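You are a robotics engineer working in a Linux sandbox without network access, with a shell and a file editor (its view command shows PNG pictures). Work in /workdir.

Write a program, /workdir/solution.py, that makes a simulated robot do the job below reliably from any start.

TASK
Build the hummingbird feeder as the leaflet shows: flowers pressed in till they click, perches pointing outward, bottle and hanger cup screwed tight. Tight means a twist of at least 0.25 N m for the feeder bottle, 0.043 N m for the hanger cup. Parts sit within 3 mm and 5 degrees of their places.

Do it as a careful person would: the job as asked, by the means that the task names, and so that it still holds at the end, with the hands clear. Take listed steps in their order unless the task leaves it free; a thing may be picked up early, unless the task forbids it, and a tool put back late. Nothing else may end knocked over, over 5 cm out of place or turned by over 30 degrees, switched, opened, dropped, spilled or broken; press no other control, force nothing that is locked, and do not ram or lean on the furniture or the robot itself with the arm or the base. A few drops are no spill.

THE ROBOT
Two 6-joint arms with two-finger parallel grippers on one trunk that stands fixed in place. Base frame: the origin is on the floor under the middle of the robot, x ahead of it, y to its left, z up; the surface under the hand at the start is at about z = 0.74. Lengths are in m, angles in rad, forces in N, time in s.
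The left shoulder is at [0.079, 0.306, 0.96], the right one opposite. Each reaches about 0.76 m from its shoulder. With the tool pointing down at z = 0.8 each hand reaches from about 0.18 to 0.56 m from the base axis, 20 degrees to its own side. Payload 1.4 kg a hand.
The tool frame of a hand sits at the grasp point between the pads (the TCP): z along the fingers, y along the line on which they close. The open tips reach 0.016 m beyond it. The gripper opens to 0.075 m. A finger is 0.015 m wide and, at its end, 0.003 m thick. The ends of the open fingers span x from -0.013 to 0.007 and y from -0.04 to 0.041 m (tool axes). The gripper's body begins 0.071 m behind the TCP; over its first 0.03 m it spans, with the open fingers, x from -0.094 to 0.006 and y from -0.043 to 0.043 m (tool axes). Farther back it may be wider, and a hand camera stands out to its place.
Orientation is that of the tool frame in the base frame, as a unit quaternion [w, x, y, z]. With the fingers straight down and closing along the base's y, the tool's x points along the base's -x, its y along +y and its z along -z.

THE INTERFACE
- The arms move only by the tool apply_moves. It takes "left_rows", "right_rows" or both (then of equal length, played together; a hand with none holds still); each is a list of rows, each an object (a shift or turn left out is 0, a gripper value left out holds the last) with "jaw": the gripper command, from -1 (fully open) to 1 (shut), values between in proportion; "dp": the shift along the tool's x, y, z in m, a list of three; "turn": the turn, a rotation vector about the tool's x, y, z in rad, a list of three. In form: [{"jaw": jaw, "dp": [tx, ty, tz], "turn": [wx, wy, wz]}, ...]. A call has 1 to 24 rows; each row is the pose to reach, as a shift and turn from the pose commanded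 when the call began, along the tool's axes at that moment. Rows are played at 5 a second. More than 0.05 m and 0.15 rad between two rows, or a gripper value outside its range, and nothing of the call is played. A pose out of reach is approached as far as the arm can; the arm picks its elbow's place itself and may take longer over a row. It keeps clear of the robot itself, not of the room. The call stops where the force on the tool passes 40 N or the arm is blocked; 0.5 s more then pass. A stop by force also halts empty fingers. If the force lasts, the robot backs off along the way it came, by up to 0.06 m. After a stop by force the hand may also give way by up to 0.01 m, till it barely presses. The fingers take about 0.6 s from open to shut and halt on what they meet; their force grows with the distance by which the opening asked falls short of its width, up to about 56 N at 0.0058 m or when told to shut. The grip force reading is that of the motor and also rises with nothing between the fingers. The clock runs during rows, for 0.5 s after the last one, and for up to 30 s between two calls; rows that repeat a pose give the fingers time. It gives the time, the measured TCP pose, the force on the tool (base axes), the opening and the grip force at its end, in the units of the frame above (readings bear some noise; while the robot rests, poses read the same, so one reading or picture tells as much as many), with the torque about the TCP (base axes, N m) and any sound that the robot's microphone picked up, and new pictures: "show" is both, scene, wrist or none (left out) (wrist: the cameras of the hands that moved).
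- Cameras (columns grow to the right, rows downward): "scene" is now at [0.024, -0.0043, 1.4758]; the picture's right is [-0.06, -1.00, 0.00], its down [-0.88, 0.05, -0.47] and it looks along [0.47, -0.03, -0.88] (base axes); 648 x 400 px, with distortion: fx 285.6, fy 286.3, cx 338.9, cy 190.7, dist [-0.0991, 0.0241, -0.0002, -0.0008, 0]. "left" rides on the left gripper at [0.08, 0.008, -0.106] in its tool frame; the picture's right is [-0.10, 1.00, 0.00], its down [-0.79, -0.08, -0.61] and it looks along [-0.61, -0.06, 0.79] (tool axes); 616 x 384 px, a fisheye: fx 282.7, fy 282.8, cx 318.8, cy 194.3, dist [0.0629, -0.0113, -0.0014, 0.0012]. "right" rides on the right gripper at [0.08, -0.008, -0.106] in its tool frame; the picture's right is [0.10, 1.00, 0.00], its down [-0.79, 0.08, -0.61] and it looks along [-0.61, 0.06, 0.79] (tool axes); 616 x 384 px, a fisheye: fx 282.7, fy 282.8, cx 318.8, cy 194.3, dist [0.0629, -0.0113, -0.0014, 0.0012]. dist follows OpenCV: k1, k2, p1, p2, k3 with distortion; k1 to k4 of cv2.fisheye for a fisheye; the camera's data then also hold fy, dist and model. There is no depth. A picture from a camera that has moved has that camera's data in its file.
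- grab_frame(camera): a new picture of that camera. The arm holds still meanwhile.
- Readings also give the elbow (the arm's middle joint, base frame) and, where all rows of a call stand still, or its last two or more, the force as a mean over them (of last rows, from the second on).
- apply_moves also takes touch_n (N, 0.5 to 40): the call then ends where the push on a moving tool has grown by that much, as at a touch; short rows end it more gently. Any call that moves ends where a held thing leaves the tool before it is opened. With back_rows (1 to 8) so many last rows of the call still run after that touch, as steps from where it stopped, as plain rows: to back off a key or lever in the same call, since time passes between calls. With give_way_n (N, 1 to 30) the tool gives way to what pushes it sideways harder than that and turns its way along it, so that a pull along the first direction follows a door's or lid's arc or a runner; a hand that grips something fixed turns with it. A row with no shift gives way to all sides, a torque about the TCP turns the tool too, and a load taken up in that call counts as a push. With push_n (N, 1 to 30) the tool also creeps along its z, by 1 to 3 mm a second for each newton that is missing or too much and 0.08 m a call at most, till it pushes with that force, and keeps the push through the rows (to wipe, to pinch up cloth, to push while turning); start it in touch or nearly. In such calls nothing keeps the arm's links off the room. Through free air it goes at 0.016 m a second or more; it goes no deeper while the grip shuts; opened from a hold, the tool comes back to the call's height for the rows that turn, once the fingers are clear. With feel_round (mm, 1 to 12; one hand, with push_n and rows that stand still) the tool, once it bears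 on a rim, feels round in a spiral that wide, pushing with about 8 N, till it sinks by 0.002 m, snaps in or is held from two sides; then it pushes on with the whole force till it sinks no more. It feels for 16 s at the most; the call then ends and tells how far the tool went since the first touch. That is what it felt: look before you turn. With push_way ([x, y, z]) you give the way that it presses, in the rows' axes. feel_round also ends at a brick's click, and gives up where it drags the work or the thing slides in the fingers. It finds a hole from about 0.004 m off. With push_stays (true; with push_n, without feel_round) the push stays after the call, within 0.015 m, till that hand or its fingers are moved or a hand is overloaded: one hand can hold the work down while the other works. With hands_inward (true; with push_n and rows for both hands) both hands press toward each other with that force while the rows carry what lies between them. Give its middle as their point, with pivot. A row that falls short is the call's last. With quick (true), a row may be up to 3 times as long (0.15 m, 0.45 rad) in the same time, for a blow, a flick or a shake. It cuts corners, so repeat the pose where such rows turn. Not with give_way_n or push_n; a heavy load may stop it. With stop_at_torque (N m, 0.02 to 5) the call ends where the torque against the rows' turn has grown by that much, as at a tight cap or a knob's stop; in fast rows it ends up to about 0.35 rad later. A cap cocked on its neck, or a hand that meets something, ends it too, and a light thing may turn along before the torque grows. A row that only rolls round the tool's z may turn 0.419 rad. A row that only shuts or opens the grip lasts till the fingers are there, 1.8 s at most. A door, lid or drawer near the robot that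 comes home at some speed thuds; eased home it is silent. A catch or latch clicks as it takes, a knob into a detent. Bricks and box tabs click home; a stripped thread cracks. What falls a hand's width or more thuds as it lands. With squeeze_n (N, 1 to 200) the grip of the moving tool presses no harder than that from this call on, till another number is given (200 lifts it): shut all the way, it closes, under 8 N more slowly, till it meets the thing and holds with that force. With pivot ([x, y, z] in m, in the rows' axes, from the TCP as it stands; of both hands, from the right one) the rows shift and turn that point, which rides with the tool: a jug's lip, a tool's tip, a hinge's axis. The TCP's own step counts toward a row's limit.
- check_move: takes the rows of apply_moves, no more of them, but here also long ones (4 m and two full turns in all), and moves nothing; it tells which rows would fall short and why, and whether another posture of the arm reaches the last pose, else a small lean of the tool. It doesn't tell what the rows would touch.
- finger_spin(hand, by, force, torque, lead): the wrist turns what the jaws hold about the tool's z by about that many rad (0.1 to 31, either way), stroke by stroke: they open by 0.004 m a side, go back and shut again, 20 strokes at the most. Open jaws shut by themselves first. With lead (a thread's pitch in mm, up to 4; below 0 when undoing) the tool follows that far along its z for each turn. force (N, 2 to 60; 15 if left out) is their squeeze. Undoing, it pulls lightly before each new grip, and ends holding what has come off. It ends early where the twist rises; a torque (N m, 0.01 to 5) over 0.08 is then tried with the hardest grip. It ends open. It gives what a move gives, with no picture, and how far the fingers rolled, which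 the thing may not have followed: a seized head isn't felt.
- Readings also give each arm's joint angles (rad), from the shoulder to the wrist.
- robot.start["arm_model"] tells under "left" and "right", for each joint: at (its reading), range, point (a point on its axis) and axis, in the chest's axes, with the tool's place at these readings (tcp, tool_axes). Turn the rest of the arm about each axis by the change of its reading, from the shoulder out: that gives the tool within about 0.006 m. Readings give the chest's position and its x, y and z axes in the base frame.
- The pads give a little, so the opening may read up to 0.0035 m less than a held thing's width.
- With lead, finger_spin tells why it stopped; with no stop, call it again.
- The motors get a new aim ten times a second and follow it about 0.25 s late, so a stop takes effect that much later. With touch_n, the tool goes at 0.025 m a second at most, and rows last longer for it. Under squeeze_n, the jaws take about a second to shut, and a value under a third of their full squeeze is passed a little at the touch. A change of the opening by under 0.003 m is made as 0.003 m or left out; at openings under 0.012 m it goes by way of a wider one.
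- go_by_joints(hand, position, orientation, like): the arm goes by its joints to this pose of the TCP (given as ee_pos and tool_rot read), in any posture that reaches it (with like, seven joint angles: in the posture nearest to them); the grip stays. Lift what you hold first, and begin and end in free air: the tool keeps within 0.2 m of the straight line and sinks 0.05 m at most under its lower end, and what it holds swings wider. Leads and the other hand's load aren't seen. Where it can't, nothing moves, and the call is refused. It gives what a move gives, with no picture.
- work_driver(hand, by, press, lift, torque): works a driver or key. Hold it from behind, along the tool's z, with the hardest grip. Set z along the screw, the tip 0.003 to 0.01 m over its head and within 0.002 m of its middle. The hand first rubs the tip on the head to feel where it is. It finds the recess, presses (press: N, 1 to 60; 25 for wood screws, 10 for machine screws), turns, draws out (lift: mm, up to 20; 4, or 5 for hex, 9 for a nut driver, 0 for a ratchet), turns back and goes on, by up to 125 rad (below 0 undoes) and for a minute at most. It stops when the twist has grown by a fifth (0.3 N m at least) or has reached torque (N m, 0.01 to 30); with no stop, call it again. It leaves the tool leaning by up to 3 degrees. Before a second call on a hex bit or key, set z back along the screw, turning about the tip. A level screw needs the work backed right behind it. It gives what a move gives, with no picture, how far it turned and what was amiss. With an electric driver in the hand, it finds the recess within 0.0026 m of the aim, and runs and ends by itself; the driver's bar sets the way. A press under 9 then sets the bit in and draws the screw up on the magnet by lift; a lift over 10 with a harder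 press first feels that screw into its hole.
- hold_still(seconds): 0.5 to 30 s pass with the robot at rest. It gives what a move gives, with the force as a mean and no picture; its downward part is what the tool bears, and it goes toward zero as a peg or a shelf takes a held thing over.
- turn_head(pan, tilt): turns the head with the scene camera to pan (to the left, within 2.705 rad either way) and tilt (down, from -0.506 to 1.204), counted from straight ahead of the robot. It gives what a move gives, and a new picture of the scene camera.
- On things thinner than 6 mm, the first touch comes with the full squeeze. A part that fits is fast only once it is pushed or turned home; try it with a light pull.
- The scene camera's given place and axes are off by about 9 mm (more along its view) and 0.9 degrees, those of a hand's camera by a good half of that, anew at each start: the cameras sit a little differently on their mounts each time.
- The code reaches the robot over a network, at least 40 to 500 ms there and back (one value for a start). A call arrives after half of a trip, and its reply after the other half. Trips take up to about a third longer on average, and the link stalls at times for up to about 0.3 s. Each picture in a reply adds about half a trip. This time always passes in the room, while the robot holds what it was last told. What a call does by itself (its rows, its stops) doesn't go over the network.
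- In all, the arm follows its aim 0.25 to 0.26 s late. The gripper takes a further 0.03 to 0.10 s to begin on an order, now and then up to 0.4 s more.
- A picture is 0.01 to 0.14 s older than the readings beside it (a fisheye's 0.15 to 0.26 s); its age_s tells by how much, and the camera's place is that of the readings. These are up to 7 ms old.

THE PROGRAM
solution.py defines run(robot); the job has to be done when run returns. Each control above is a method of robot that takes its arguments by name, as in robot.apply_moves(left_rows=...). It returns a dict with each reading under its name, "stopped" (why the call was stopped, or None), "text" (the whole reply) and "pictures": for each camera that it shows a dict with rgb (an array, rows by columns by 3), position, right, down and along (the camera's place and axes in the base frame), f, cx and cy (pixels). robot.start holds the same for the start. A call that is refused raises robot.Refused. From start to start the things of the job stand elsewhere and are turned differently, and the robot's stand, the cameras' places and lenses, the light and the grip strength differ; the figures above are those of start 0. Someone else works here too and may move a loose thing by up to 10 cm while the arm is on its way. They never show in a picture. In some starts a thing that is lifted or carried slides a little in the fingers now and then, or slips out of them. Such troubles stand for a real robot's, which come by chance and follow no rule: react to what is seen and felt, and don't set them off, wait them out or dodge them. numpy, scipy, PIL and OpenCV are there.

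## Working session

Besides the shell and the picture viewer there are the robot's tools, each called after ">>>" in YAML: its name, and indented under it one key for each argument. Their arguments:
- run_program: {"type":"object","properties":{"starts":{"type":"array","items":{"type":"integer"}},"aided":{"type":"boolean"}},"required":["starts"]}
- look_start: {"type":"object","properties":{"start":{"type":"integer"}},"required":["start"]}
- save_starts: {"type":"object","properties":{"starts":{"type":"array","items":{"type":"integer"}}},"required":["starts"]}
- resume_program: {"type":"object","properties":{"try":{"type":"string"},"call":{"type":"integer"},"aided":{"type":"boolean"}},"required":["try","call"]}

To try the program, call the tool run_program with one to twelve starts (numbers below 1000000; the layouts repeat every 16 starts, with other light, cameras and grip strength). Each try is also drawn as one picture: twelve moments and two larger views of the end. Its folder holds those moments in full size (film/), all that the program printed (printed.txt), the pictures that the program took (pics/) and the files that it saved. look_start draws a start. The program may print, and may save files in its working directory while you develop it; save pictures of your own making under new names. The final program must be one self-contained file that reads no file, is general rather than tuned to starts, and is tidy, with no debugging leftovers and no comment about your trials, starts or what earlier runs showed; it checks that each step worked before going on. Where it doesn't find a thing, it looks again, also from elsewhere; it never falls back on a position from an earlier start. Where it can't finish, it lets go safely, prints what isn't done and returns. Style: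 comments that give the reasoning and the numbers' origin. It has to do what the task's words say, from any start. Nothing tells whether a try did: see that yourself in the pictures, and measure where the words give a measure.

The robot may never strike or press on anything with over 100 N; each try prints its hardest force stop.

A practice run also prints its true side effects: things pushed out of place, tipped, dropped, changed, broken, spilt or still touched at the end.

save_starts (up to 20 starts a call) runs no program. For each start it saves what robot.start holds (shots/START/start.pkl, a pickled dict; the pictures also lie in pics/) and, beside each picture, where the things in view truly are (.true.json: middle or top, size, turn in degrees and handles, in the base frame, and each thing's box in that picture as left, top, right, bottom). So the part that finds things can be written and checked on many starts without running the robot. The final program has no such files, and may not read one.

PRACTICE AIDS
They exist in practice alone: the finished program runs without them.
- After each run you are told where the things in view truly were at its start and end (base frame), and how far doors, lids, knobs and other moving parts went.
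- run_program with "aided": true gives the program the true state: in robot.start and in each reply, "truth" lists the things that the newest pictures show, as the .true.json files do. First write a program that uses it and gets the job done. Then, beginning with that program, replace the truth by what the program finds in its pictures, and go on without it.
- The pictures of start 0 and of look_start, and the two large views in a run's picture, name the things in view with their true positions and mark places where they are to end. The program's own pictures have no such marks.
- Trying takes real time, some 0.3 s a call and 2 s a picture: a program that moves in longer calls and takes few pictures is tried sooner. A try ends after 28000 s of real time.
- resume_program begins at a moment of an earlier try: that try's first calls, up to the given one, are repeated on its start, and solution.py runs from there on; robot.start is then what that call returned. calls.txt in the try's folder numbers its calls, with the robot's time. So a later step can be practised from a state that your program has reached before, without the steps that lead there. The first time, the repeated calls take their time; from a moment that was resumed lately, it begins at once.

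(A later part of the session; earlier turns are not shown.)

```bash
cd /workdir; wc -l dev/src/*.py dev/*.py; cat dev/src/10_frames.py dev/src/20_shapes.py
```

```text
   110 dev/src/10_frames.py
   209 dev/src/20_shapes.py
   273 dev/src/30_vision.py
    67 dev/src/40_belief.py
   354 dev/src/50_arm.py
    98 dev/src/55_kinds.py
   199 dev/src/60_scene.py
   138 dev/src/70_motion.py
   149 dev/src/75_finder.py
   151 dev/src/80_plans.py
   167 dev/src/85_handling.py
   100 dev/src/90_job.py
    38 dev/batch.py
    26 dev/body.py
     6 dev/build.py
    41 dev/cal1.py
    38 dev/cal2.py
    50 dev/cal3.py
    55 dev/dimfit.py
    33 dev/dims.py
    57 dev/dims2.py
     6 dev/ed.py
   129 dev/geo.py
    51 dev/kin.py
    17 dev/kin0.py
     9 dev/lay.py
    18 dev/load.py
    41 dev/mock.py
    35 dev/models.py
    17 dev/ov.py
    61 dev/rb.py
    14 dev/sheet.py
  2015 dev/sol.py
     6 dev/t1.py
     5 dev/t2.py
    13 dev/t3.py
    29 dev/t4.py
   146 dev/wrap.py
  4971 total
"""Build the hummingbird feeder: cover, three flowers, three perches, bottle, hanger cup.

The arms' readings are off by millimetres and degrees, the fits are below a millimetre.  So every
part has a shape model whose outline is fitted to the hand cameras' pictures, and one Kalman filter
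estimates the parts' poses together with the errors of the arms and cameras.  Grasps, hand-overs
and paths are searched in that estimate.  Lengths are in m, except that shapes are drawn in mm.
"""
from itertools import islice

import cv2
import numpy as np
from scipy import fft, ndimage
from scipy.spatial import Delaunay, cKDTree
from scipy.spatial.transform import Rotation

MM = 0.001
DEG = np.pi / 180
TABLE = 0.74
X, Y, Z = np.eye(3)


class Failed(Exception):
    """A step did not work; the caller may try it another way."""


class Changed(Failed):
    """A thing has turned out to lie otherwise than was planned for."""


# ---------------------------------------------------------------- frames (4 x 4, or stacks of them)

def unit(v):
    return v / (np.linalg.norm(v, axis=-1, keepdims=True) + 1e-15)


def ramp(value, zero, one):
    return np.clip((value - zero) / (one - zero), 0, 1)


def frame(rotation=np.eye(3), place=(0, 0, 0)):
    rotation, place = np.asarray(rotation), np.asarray(place)
    out = np.zeros(np.broadcast_shapes(rotation.shape[:-2], place.shape[:-1]) + (4, 4))
    out[..., :3, :3], out[..., :3, 3], out[..., 3, 3] = rotation, place, 1
    return out


def shift(x=0.0, y=0.0, z=0.0):
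    return frame(place=np.stack(np.broadcast_arrays(x, y, z), -1))


def turn(axis, angle):
    cross = np.cross(np.eye(3), axis)
    angle = np.asarray(angle, float)[..., None, None]
    return frame(np.eye(3) + np.sin(angle) * cross + (1 - np.cos(angle)) * (cross @ cross))


def inverse(pose):
    back = np.swapaxes(pose[..., :3, :3], -1, -2)
    return frame(back, -(back @ pose[..., :3, 3:])[..., 0])


def apply(pose, points):
    return np.atleast_2d(points) @ np.swapaxes(pose[..., :3, :3], -1, -2) + pose[..., None, :3, 3]


def to_twist(pose):
    """The shift and the rotation vector of a pose, as six numbers."""
    return np.concatenate([pose[..., :3, 3], Rotation.from_matrix(pose[..., :3, :3]).as_rotvec()], -1)


def from_twist(twist):
    return frame(Rotation.from_rotvec(twist[..., 3:]).as_matrix(), twist[..., :3])


def adjoint(pose):
    """Turns a small motion given in the pose's own axes into one about the base frame's origin."""
    rotation = pose[:3, :3]
    return np.block([[rotation, np.cross(np.eye(3), pose[:3, 3]) @ rotation], [np.zeros((3, 3)), rotation]])


def angle_between(a, b):
    trace = (a[..., :3, :3] * b[..., :3, :3]).sum((-1, -2))
    return np.arccos(np.clip((trace - 1) / 2, -1, 1))


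def facing(direction):
    """Frames whose z points along the given unit vectors."""
    direction = np.asarray(direction, float)
    return turn(Z, np.arctan2(direction[..., 1], direction[..., 0])) @ turn(Y, np.arccos(direction[..., 2]))


def circle(count, period=2 * np.pi):
    return np.arange(count) * period / count


def combos(*stacks):
    """The product of one frame from each stack, for every choice."""
    out = np.eye(4)[None]
    for stack in stacks:
        out = (out[:, None] @ np.reshape(stack, (1, -1, 4, 4))).reshape(-1, 4, 4)
    return out


def all_turns(directions, rolls, period=2 * np.pi):
    """Evenly spread orientations: z along a Fibonacci spiral, with several rolls about it."""
    k = np.arange(directions)
    return combos(turn(Z, k * np.pi * (3 - 5 ** 0.5)) @ turn(Y, np.arccos(1 - 2 * k / (directions - 1))),
                  turn(Z, circle(rolls, period)))


# ---------------------------------------------------------------- shapes

NOTHING, RED, YELLOW, GREEN, COPPER, CLEAR, BOARD, DARK = range(8)


def ring(radius, count, centre=(0, 0), phase=0.0):
    """A polygon that stands for a circle: its corners lie as far outside as its sides lie inside."""
    angle = circle(count) + phase
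    return np.add(centre, radius * (1 + (np.pi / count) ** 2 / 3) * np.c_[np.cos(angle), np.sin(angle)])


def polygon(half_width, count):
    angle = circle(count) + np.pi / count
    return half_width / np.cos(np.pi / count) * np.c_[np.cos(angle), np.sin(angle)]


def oblong(x0, x1, y0, y1):
    return np.array([[x1, y1], [x0, y1], [x0, y0], [x1, y0]], float)


def lifted(loop, z):
    return np.c_[loop, np.full(len(loop), z)]


def loft(sections, hollow=False):
    """A solid through (outline, height) sections, going up its outside and down its inside."""
    loops = [lifted(*section) for section in sections]
    n, m = len(loops[0]), len(loops)
    i, j = np.arange(n), (np.arange(n) + 1) % n
    faces = []
    for k in range(m if hollow else m - 1):
        a, b = k * n, (k + 1) % m * n
        faces += [np.c_[a + i, a + j, b + j], np.c_[a + i, b + j, b + i]]
    if not hollow:
        loops += [loops[0].mean(0), loops[-1].mean(0)]
        top = (m - 1) * n
        faces += [np.c_[np.full(n, m * n), j, i], np.c_[np.full(n, m * n + 1), top + i, top + j]]
    return np.vstack(loops), np.vstack(faces)


def lathe(profile, count, centre=(0, 0), hollow=False):
    return loft([(ring(radius, count, centre), z) for radius, z in profile], hollow)


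def tube(outer, inner, z0, z1, count, centre=(0, 0)):
    return lathe([(outer, z0), (outer, z1), (inner, z1), (inner, z0)], count, centre, True)


def square_tube(outer, inner, z0, z1, centre=(0, 0)):
    return loft([(polygon(h, 4) + centre, z) for h, z in ((outer, z0), (outer, z1), (inner, z1), (inner, z0))], True)


def prism(outline, z0, z1):
    return loft([(outline, z0), (outline, z1)])


def placed(solid, pose):
    return apply(pose, solid[0]), solid[1]


def rod(a, b, radius):
    way = np.subtract(b, a)
    return placed(prism(ring(radius, 10), 0, np.linalg.norm(way)), shift(*a) @ facing(unit(way)))


def plate(outline, holes, z0, z1):
    loops = [outline] + holes
    points = np.vstack(loops)
    owner = np.repeat(np.arange(len(loops)), [len(loop) for loop in loops])
    flat = Delaunay(points).simplices
    flat = flat[~((owner[flat] == owner[flat[:, :1]]).all(1) & (owner[flat[:, 0]] > 0))]
    n = len(points)
    faces = [flat[:, ::-1], flat + n]
    for k in range(len(loops)):
        i = np.flatnonzero(owner == k)
        j = np.roll(i, 1 if k else -1)
        faces += [np.c_[i, j, j + n], np.c_[i, j + n, i + n]]
    return np.vstack([lifted(points, z0), lifted(points, z1)]), np.vstack(faces)


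class Shape:
    """A triangle mesh from (solid in mm, colour) pairs, with its edges and points on its skin."""

    def __init__(self, solids):
        starts = np.cumsum([0] + [len(vertices) for (vertices, _), _ in solids])
        self.vertices = np.vstack([vertices for (vertices, _), _ in solids]) * MM
        self.faces = np.vstack([faces + start for ((_, faces), _), start in zip(solids, starts)])
        self.colours = np.concatenate([np.full(len(faces), colour) for (_, faces), colour in solids])
        a, b, c = np.moveaxis(self.vertices[self.faces], 1, 0)
        self.normals = unit(np.cross(b - a, c - a))
        pairs = np.sort(np.vstack([self.faces[:, [k, k - 1]] for k in range(3)]), 1)
        order = np.lexsort(pairs.T)
        sides = (order % len(self.faces)).reshape(-1, 2)
        bend = (self.normals[sides[:, 0]] * self.normals[sides[:, 1]]).sum(1)
        bent = bend < 0.99999
        self.edges, self.sides, self.sharp = pairs[order][::2][bent], sides[bent], bend[bent] < 0.5
        self.centre = (self.vertices.min(0) + self.vertices.max(0)) / 2
        self.radius = np.linalg.norm(self.vertices - self.centre, axis=1).max()
        self._skins, self._tree = {}, None

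    def skin(self, spacing):
        """Points on the surface, one for each cube of that size, and their colours."""
        if spacing not in self._skins:
            corners = self.vertices[self.faces]
            area = np.linalg.norm(np.cross(corners[:, 1] - corners[:, 0], corners[:, 2] - corners[:, 0]), axis=1)
            face = np.repeat(np.arange(len(area)), np.ceil(2.5 * area / spacing ** 2).astype(int))
            shares = np.random.default_rng(0).dirichlet([1, 1, 1], len(face))
            points = (corners[face] * shares[..., None]).sum(1)
            keep = np.unique(np.round(points / spacing) @ [1, 1e3, 1e6], return_index=True)[1]
            self._skins[spacing] = points[keep], self.colours[face[keep]]
        return self._skins[spacing]

    def distance(self, points, limit):
        if self._tree is None:
            self._tree = cKDTree(self.skin(1.2 * MM)[0])
        return np.minimum(self._tree.query(points, distance_upper_bound=limit, eps=0.05)[0], limit)


# The sizes below come from fitting these shapes to close pictures of the parts.  A part's z runs
# up its axis as mounted, from the end that goes in first.
THIRDS = circle(3)
TUBE_CIRCLE, SOCKET_CIRCLE = 40, 65


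def on_thirds(radius):
    return radius * np.c_[np.cos(THIRDS), np.sin(THIRDS)]


def basin_shape(outer=56.6, inner=53.1, foot=3, rim=26, floor=4.7, neck_outer=17.2, neck_inner=13.6, neck_top=38.6,
                tube_outer=7.2, tube_inner=4.3, tube_top=32.2, socket_outer=8.3, socket_inner=5.3,
                socket_foot=0.9, socket_top=22.2):
    socket = square_tube(socket_outer, socket_inner, socket_foot, socket_top, (SOCKET_CIRCLE, 0))
    return Shape([(lathe([(outer, foot), (outer, rim), (inner, rim), (inner, floor)], 48), CLEAR),
                  (tube(neck_outer, neck_inner, floor, neck_top, 24), CLEAR)]
                 + [(tube(tube_outer, tube_inner, floor, tube_top, 14, c), CLEAR) for c in on_thirds(TUBE_CIRCLE)]
                 + [(placed(socket, turn(Z, a)), RED) for a in THIRDS])


def cover_shape(outer=57, thick=3, hole=8.1, collar_outer=23.3, collar_inner=18.3, top=17.6):
    holes = [ring(collar_inner + 1, 24)] + [ring(hole, 16, c) for c in on_thirds(TUBE_CIRCLE)]
    return Shape([(plate(ring(outer, 48), holes, 0, thick), RED),
                  (tube(collar_outer, collar_inner, 0.01, top, 32), RED)])


def flower_shape(stem=3.7, tip=2.3, under=15.7, top=23.5, petal=4.95, petal_circle=7.5):
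    angle = circle(36)
    aside = (angle + np.pi / 6) % (np.pi / 3) - np.pi / 6
    reach = petal_circle * np.cos(aside) + np.sqrt(petal ** 2 - (petal_circle * np.sin(aside)) ** 2)
    head = reach[:, None] * np.c_[np.cos(angle), np.sin(angle)]
    return Shape([(lathe([(tip, 0), (stem, 1.5), (stem, under + 1)], 12), YELLOW), (prism(head, under, top), YELLOW)])


def perch_shape(peg=5.05, tip=3.5, taper=2.8, under=18.8, block=6.55, top=34.2, arm_z=25, arm=33.5, bar=21.1, wire=2.5):
    return Shape([(loft([(polygon(tip, 4), 0), (polygon(peg, 4), taper), (polygon(peg, 4), under + 1)]), GREEN),
                  (prism(polygon(block, 4), under, top), GREEN),
                  (rod((0, 0, arm_z), (arm, 0, arm_z), wire), GREEN),
                  (rod((arm, -bar, arm_z), (arm, bar, arm_z), wire), GREEN)])


def bottle_shape(neck=11.5, neck_top=19.3, shoulder=18.6, belly=25.5, belly0=28.2, belly1=120.3, crown=17,
                 crown_top=131.6, cap=12.7, cap_top=136, stud=3.5, top=147):
    return Shape([(lathe([(neck, 0), (neck, neck_top), (shoulder, neck_top + 1), (belly, belly0), (belly, belly1),
                          (crown, crown_top), (cap, crown_top + 0.2), (cap, cap_top), (stud, cap_top), (stud, top)], 24), RED)])


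def cup_shape(boss=9.4, bore=5.2, under=12.9, outer=22.6, inner=20.3, rim=32.8, eye=8.6, eye_z=47, wire=1.6):
    wall = [(bore, 9), (bore, 0), (boss, 0), (boss, under), (outer, under), (outer, rim), (inner, rim), (inner, under + 2)]
    hoop = lathe([(eye + wire * np.cos(a), wire * np.sin(a)) for a in circle(6)], 14, hollow=True)
    return Shape([(lathe(wall, 24), COPPER), (rod((0, 0, under), (0, 0, eye_z - eye), wire), COPPER),
                  (placed(hoop, shift(z=eye_z) @ turn(X, np.pi / 2)), COPPER)])


def board_shape(length, width, fittings):
    slab = prism(oblong(-length / 2, length / 2, -width / 2, width / 2), 0, 8)
    return Shape([(solid, BOARD) for solid in [slab] + fittings])


def rack_shape(ring_x=-46, outer=22.2, inner=14.4, top=29.6, pin_x=48, pin=2.5, pin_top=21):
    return board_shape(190, 90, [tube(outer, inner, 7, top, 20, (ring_x, 0)),
                                 prism(ring(pin, 8, (pin_x, 0)), 7, pin_top)])


def flower_board_shape(pitch=77, outer=9.2, inner=4.6, top=23):
    return board_shape(220, 60, [tube(outer, inner, 7, top, 12, (x, 0)) for x in (-pitch, 0, pitch)])


def perch_board_shape(pitch=76.6, socket_y=18.2, outer=10, inner=5.9, socket_top=23.8, post_y=-16.3, post_x=6, post=3.9, top=28.6):
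    places = (-pitch, 0, pitch)
    return board_shape(230, 80, [square_tube(outer, inner, 7, socket_top, (x, socket_y)) for x in places]
                       + [prism(oblong(x - post_x, x + post_x, post_y - post, post_y + post), 7, top) for x in places])


# A finger in the tool frame: z, its slanted edge's x (the straight edge is at FINGER_EDGE), and how
# far its inner and outer faces lie from the pad's plane.
FINGER = np.array([[-56, -96.3, 3.8, 26], [-42, -62.2, 3.1, 20.5], [-30, -45.7, 2.5, 15.4], [-20, -37.2, 1.9, 11],
                   [-10, -28.3, 1.4, 7.1], [0, -20, 0.9, 5.5], [8, -11.8, 0.4, 4], [14.8, -3.8, 0, 3]])
FINGER_EDGE = 7.6
FULL_OPENING = 0.075


def fingers_shape(opening):
    half = opening / MM / 2
    shape = Shape([(loft([(oblong(x, FINGER_EDGE, *sorted([side * (half + inner), side * (half + outer)])), z)
                          for z, x, inner, outer in FINGER]), DARK) for side in (-1, 1)])
    # The rear half is seen against the equally dark gripper, so it has no outline.
    shape.colours[shape.vertices[shape.faces, 2].min(1) < -31 * MM] = NOTHING
    return shape
```

```bash
cd /workdir; cat dev/src/30_vision.py dev/src/40_belief.py
```

```text
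# ---------------------------------------------------------------- pictures

WOOD = np.array([0.31, 0.43])  # the table's log(R/G) and log(G/B); a camera's cast is counted from it


def chroma(image):
    logs = np.log(np.maximum(image, 0) + 4)  # the 4 keeps the grain of dark pixels from looking coloured
    return logs[..., 0] - logs[..., 1], logs[..., 1] - logs[..., 2]


def colour_cast(rgb):
    a, b = chroma(rgb.astype(np.float32))
    wood = (a > 0.2) & (a < 0.5) & (b > 0.3) & (b < 0.65)
    if wood.sum() < 2000:
        return np.zeros(2)
    return np.array([np.median(a[wood]), np.median(b[wood])]) - WOOD


def likeness(colour, image, cast):
    """How far (0 to 1) each pixel has that colour.  Ratios of channels, so shade does not matter.

    Typical (a, b): red (1.4, 0.1), yellow (0.2, 1.5), green (-0.5, 0.5), copper (0.7, 0.85), the clear
    basin (0.18, 0.05), boards (0.2, 0.33).  The ramps run between these and the table's.
    """
    a, b = chroma(image)
    a, b = a - cast[0], b - cast[1]
    if colour == RED:
        return ramp(a - b, 0.25, 0.7)
    if colour == YELLOW:
        return ramp(b - a, 0.35, 0.9) * ramp(a, -0.2, -0.05)
    if colour == GREEN:
        return ramp(a, 0.1, -0.3) * ramp(b, 0.08, 0.22)
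    if colour == COPPER:
        return ramp(a + b, 0.85, 1.35) * ramp(abs(a - b), 0.75, 0.45)
    if colour == CLEAR:
        return ramp(b, 0.36, 0.16) * ramp(a, 0.02, 0.1) * ramp(a - b, 0.7, 0.35)
    if colour == BOARD:
        # Light thrown back by red things shifts a by more than a board does, so only steps in this tell.
        wooden = ramp(a, 0.02, 0.1) * ramp(a, 0.7, 0.55) * ramp(b, 0.12, 0.22) * ramp(b, 0.9, 0.7)
        return wooden * np.clip((WOOD[0] - a) / 0.13, -1.5, 1.5)
    return ramp(image.max(-1), 140, 70) * ramp(np.maximum(a, b), 0.3, 0.1)


def cast_rays(triangles, rays):
    """For unit rays from the origin: distance to the nearest front-facing triangle, and its index."""
    a, b, c = np.moveaxis(triangles, 1, 0)
    single = rays.astype(np.float32)
    inside = True
    for u, v in ((a, b), (b, c), (c, a)):
        inside = inside & (single @ np.cross(u, v).T.astype(np.float32) <= 0)
    ray, face = np.nonzero(inside)
    normal = np.cross(b - a, c - a)[face]
    depth = (normal * a[face]).sum(1) / ((normal * rays[ray]).sum(1) - 1e-20)
    order = np.argsort(-depth)
    order = order[depth[order] > 0]
    distance, index = np.full(len(rays), 9.0), np.full(len(rays), -1)
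    distance[ray[order]], index[ray[order]] = depth[order], face[order]
    return distance, index


class View:
    """One picture, with its lens and the pose that its camera is believed to have had."""

    def __init__(self, picture, camera, cast):
        self.image = cv2.GaussianBlur(picture["rgb"].astype(np.float32), (0, 0), 0.6)
        self.camera, self.cast, self.pose = camera, cast, camera.pose()
        self.focal = np.array([picture["f"], picture["fy"]])
        self.middle = np.array([picture["cx"], picture["cy"]])
        self.dist, self.fisheye = np.asarray(picture["dist"], float), picture["model"] == "fisheye"

    def project(self, points):
        """Pixels of points given in the camera's frame, by OpenCV's two lens models."""
        x, y, z = np.moveaxis(points, -1, 0)
        k = self.dist
        if self.fisheye:
            r = np.hypot(x, y) + 1e-12
            angle = np.arctan2(r, z)
            gain = angle * np.polyval([k[3], k[2], k[1], k[0], 1], angle ** 2) / r
            return np.stack([x * gain, y * gain], -1) * self.focal + self.middle
        x, y = x / z, y / z
        r2 = x * x + y * y
        gain = np.polyval([k[4], k[1], k[0], 1], r2)
        return np.stack([x * gain + 2 * k[2] * x * y + k[3] * (r2 + 2 * x * x),
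                         y * gain + k[2] * (r2 + 2 * y * y) + 2 * k[3] * x * y], -1) * self.focal + self.middle

    def shows(self, points):
        """Whether points in the camera's frame are in the picture; a fisheye is black beyond 1 rad."""
        pixels = self.project(points)
        return ((unit(points)[..., 2] > 0.54) & (pixels > 4).all(-1)
                & (pixels < np.array(self.image.shape[1::-1]) - 5).all(-1))

    def sample(self, pixels):
        pixels = pixels.astype(np.float32)
        return cv2.remap(self.image, pixels[..., 0], pixels[..., 1], cv2.INTER_CUBIC)

    def from_above(self, xs, ys, z):
        """The picture as it falls on a level plane (rows along x), black where it does not reach."""
        grid = np.stack(np.broadcast_arrays(xs[:, None], ys[None], z), -1)
        points = apply(inverse(self.pose), grid)
        return self.sample(self.project(points)) * self.shows(points)[..., None]

    def onto_plane(self, points, z):
        """Where the camera sees these points against a level plane (x and y)."""
        eye = self.pose[:3, 3]
        return eye[:2] + (points[..., :2] - eye[:2]) * (z - eye[2]) / np.minimum(points[..., 2:] - eye[2], -0.01)

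    def outline(self, shape, pose, bodies):
        """Visible points, 3 px apart, on a shape's silhouette and creases.  bodies: all that may hide them.

        Gives the points in the camera's frame, the way across the edge from its nearer to its farther side,
        and the colours on these two sides.
        """
        to_camera = inverse(self.pose)

        def seen(body, body_pose):
            local = to_camera @ body_pose
            vertices = apply(local, body.vertices)
            return vertices, ((body.normals @ local[:3, :3].T) * vertices[body.faces[:, 0]]).sum(1) < 0

        def cone(body, body_pose):
            centre = apply(to_camera @ body_pose, body.centre)[0]
            ratio = body.radius / np.linalg.norm(centre)
            return unit(centre), np.arcsin(ratio) if ratio < 1 else np.pi

        vertices, front = seen(shape, pose)
        sides = front[shape.sides]
        edge = np.flatnonzero((sides[:, 0] != sides[:, 1]) | (shape.sharp & sides.all(1)))
        a, b = vertices[shape.edges[edge, 0]], vertices[shape.edges[edge, 1]]
        length = np.linalg.norm(unit(a) - unit(b), axis=1) * self.focal[0] + 1e-9
        ends = np.cumsum(length)
        step = np.clip(ends[-1] / 150, 1.5, 3.0)
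        along = np.arange(step / 2, ends[-1], step)
        k = np.searchsorted(ends, along)
        points = b[k] + (a[k] - b[k]) * ((ends[k] - along) / length[k])[:, None]
        inside = self.shows(points)
        points, k = points[inside], k[inside]
        across = unit(np.cross(b[k] - a[k], points))

        axis, spread = cone(shape, pose)
        triangles, colours = [], []
        for body, body_pose in bodies:
            other_axis, other_spread = cone(body, body_pose)
            if np.arccos(np.clip(axis @ other_axis, -1, 1)) < spread + other_spread:
                vertices, front = seen(body, body_pose)
                triangles.append(vertices[body.faces[front]])
                colours.append(body.colours[front])
        triangles, colours = np.vstack(triangles), np.concatenate(colours + [[NOTHING]])
        (d0, f0), (d1, f1) = (cast_rays(triangles, unit(unit(points) + side * 0.7 / self.focal[0] * across))
                              for side in (-1, 1))
        flip = d1 < d0
        near, far = colours[np.where(flip, f1, f0)], colours[np.where(flip, f0, f1)]
        # Just inside a rounded silhouette the surface is already several mm nearer than the edge.
        depth = np.linalg.norm(points, axis=1)
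        keep = ((np.maximum(d0, d1) > depth - 2 * MM) & (np.minimum(d0, d1) > depth - 12 * MM)
                & np.isin(near, shape.colours) & (near != NOTHING)
                & ((abs(d0 - d1) > 2 * MM) | shape.sharp[edge[k]] | (near != far)))
        return points[keep], np.where(flip[:, None], -across, across)[keep], near[keep], far[keep]

    def find_edges(self, pixels, normals, near, far, reach):
        """How far along its normal each edge point's match lies in the picture, and a weight for it.

        A match is a peak of the colour gradient where the shape's colour ends; shadows do not pass that.
        """
        offsets = np.arange(-reach - 2, reach + 2.01, 0.5)
        strip = self.sample(pixels[:, None] + normals[:, None] * offsets[:, None])
        slope = np.linalg.norm(strip[:, 2:] - strip[:, :-2], axis=2)
        before, here, after = slope[:, 2:-4], slope[:, 3:-3], slope[:, 4:-2]
        offsets = offsets[4:-4]
        own = np.zeros(strip.shape[:2])
        for colour in np.unique(near):
            own[near == colour] = likeness(colour, strip[near == colour], self.cast)
        inner, outer = own[:, :-8], own[:, 8:]
        gate = ramp(np.where((near == far)[:, None], np.maximum(inner, outer), inner - outer), 0, 0.5)
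        gate = gate * ramp(here, 2, 7) * (here >= before) * (here > after)
        best = (gate * np.minimum(here, 40) ** 0.5 * np.exp(-(offsets / reach) ** 2)).argmax(1)
        pick = np.arange(len(best)), best
        bend = np.minimum(before[pick] - 2 * here[pick] + after[pick], -1e-6)
        return offsets[best] + np.clip(0.25 * (before[pick] - after[pick]) / bend, -0.3, 0.3), gate[pick]

    def measure(self, shape, pose, bodies, reach):
        """Normal equations (6 x 6, 6) for the motion that lays the shape on its edges in the picture,
        and the counts of outline points (found, expected)."""
        points, across, near, far = self.outline(shape, pose, bodies)
        crease = near == far
        if crease.all():
            return np.zeros((6, 6)), np.zeros(6), np.zeros(2)
        pixels = self.project(points)
        slopes = np.stack([self.project(points + 1e-6 * axis) - pixels for axis in np.eye(3)], -1) / 1e-6
        tangent = unit((slopes @ np.cross(across, points)[..., None])[..., 0])
        normals = np.c_[tangent[:, 1], -tangent[:, 0]]
        pull = (normals[:, None] @ slopes)[:, 0]
        outward = np.sign((pull * across).sum(1))[:, None]
        offset, weight = self.find_edges(pixels, normals * outward, near, far, reach)
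        # Creases are faint and close together, so they only count once the silhouette is in place.
        share = np.where(crease, 0.4 * (reach <= 3), 1.0)
        count = np.array([(share * (weight > 0.3) * ramp(abs(offset), 1.6, 0.6)).sum(), share.sum()])
        weight = weight * share / (1 + (offset / (0.4 * reach)) ** 2) ** 2
        # Neighbours share their errors (blur, glints, the shape's own): at most 40 count as independent.
        weight *= min(1.0, 40 / share.sum()) / (0.2 * reach) ** 2
        pull = pull * outward @ self.pose[:3, :3].T
        rows = np.c_[pull, np.cross(apply(self.pose, points), pull)]
        return rows.T @ (rows * weight[:, None]), rows.T @ (weight * offset), count


def match_poses(views, points, colours, turns, around, reach, heights, count, hide):
    """Poses of a body on the table that best explain the colour patches near a place, best first.

    Each turn's silhouette is drawn on a level plane and slid over the picture of that plane, by FFT.
    hide: points of other known things, whose patches are blanked.
    """
    centre = (points.min(0) + points.max(0)) / 2
    radius = np.linalg.norm(points - centre, axis=1).max()
    cell = match_cell(radius)
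    size = fft.next_fast_len(int(2 * (1.15 * radius + reach) / cell) + 4, True)
    steps = (np.arange(size) - size // 2) * cell
    plane = TABLE + min(radius / 2, 0.02)
    # A band-pass makes the score rest on outlines, so that it bears gaps and touching neighbours.
    wave = np.hypot(*np.meshgrid(fft.fftfreq(size), fft.rfftfreq(size), indexing="ij")) * 2 * np.pi
    band = (np.exp(-(0.5 * wave) ** 2) * (1 - 0.9 * np.exp(-(3 * wave) ** 2))).astype(np.float32)
    patches = []
    for view in views:
        patch = view.from_above(around[0] + steps, around[1] + steps, plane)
        free = 1 - stamp(view.onto_plane(hide, plane), around[0] + steps, around[1] + steps)
        patches.append({c: fft.rfft2((likeness(c, patch, view.cast) * free).astype(np.float32))
                        for c in np.unique(colours)})
    found = []
    slide = fft.fftfreq(size) * size * cell
    too_far = np.hypot(slide[:, None], slide) > reach
    for some in np.array_split(turns, len(turns) * max(len(points), size * size) // 400000 + 1):
        cloud = apply(some, points - centre)
        middle = np.c_[np.tile(around[:2], (len(some), 1)), TABLE - cloud[..., 2].min(1)]
        cloud += middle[:, None]
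        total = np.zeros((len(heights), len(some), size, size), np.float32)
        for view, patch in zip(views, patches):
            order = np.argsort(cloud[..., 2], axis=1) if len(patch) > 1 else np.arange(len(points))[None]
            cells = np.round((view.onto_plane(cloud, plane) - around[:2]) / cell).astype(int) + size // 2
            cells = np.take_along_axis(np.clip(cells, 0, size - 1), order[..., None], 1)
            drawn = np.zeros((len(some), size, size), np.uint8)
            drawn[np.arange(len(some))[:, None], cells[..., 0], cells[..., 1]] = colours[order]
            spectra = {c: fft.rfft2((drawn == c).astype(np.float32)) for c in patch}
            score = fft.irfft2(sum(spectra[c].conj() * band * patch[c] for c in patch), (size, size))
            score /= np.sqrt(sum(abs(s) ** 2 * band for s in spectra.values()).sum((1, 2)))[:, None, None]
            spot = np.r_[around[:2], plane]
            for k, height in enumerate(heights):
                parallax = (view.onto_plane(spot + height * Z, plane) - spot[:2]) / cell
                total[k] += np.roll(score, -np.round(parallax).astype(int), (1, 2))
        total[:, :, too_far] = -np.inf
        flat = np.moveaxis(total, 0, 1).reshape(len(some), -1)
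        k, i, j = np.unravel_index(flat.argmax(1), (len(heights), size, size))
        poses = frame(place=middle + np.c_[slide[i], slide[j], np.take(heights, k)]) @ some @ shift(*-centre)
        found += zip(flat.max(1), poses)
    best = []
    for _, pose in sorted(found, key=lambda entry: -entry[0]):
        if all(angle_between(pose, other) > 0.4 for other in best):
            best.append(pose)
        if len(best) == count:
            break
    return best


def match_cell(radius):
    return float(np.clip(round(radius / 14, 4), 1.5 * MM, 4 * MM))


def stamp(points, xs, ys):
    """A map over xs, ys that is 1 in and next to the cells that hold the points."""
    cells = np.round((points - [xs[0], ys[0]]) / (xs[1] - xs[0])).astype(int)
    cells = cells[(cells >= 0).all(1) & (cells < [len(xs), len(ys)]).all(1)]
    out = np.zeros((len(xs), len(ys)), np.uint8)
    out[cells[:, 0], cells[:, 1]] = 1
    return cv2.dilate(out, np.ones((3, 3), np.uint8))


# ---------------------------------------------------------------- the estimate

class Belief:
    """The joint covariance of all estimated quantities."""

    def __init__(self):
        self.nodes, self.covariance = [], np.zeros((0, 0))

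    def add(self, node, size):
        start = len(self.covariance)
        self.covariance = np.pad(self.covariance, (0, size))
        self.nodes.append(node)
        return slice(start, start + size)

    def step(self, normal, gradient):
        """One Gauss-Newton step of the iterated Kalman update; gives the covariance that it would leave."""
        drift = np.concatenate([node.drift() for node in self.nodes])
        after = np.linalg.solve(np.eye(len(drift)) + self.covariance @ normal, self.covariance)
        change = after @ (gradient + normal @ drift) - drift
        for node in self.nodes:
            node.step(change[node.slot])
        return (after + after.T) / 2

    def accept(self, covariance):
        self.covariance = covariance
        for node in self.nodes:
            node.prior = node.value


def spread(lengths, angles):
    return np.r_[np.broadcast_to(lengths, 3), np.broadcast_to(angles, 3)]


class Node:
    """A frame whose pose in its parent frame is estimated."""

    def __init__(self, belief, parent, value, deviation):
        self.belief, self.slot = belief, belief.add(self, len(deviation))
        self.reset(parent, value, deviation)

    def reset(self, parent, value, deviation):
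        self.parent, self.value, self.prior = parent, value, value
        self.belief.covariance[self.slot] = self.belief.covariance[:, self.slot] = 0
        self.loosen(deviation)

    def loosen(self, deviation):
        self.belief.covariance[self.slot, self.slot] += np.diag(np.square(deviation))

    def pose(self):
        return self.value if self.parent is None else self.parent.pose() @ self.value

    def motions(self):
        return adjoint(self.pose())

    def jacobian(self):
        """How the frame moves (about the base frame's origin) with each estimated quantity."""
        out = np.zeros((6, len(self.belief.covariance))) if self.parent is None else self.parent.jacobian()
        out[:, self.slot] += self.motions()
        return out

    def drift(self):
        return to_twist(inverse(self.prior) @ self.value)

    def step(self, change):
        self.value = self.value @ from_twist(change)
```

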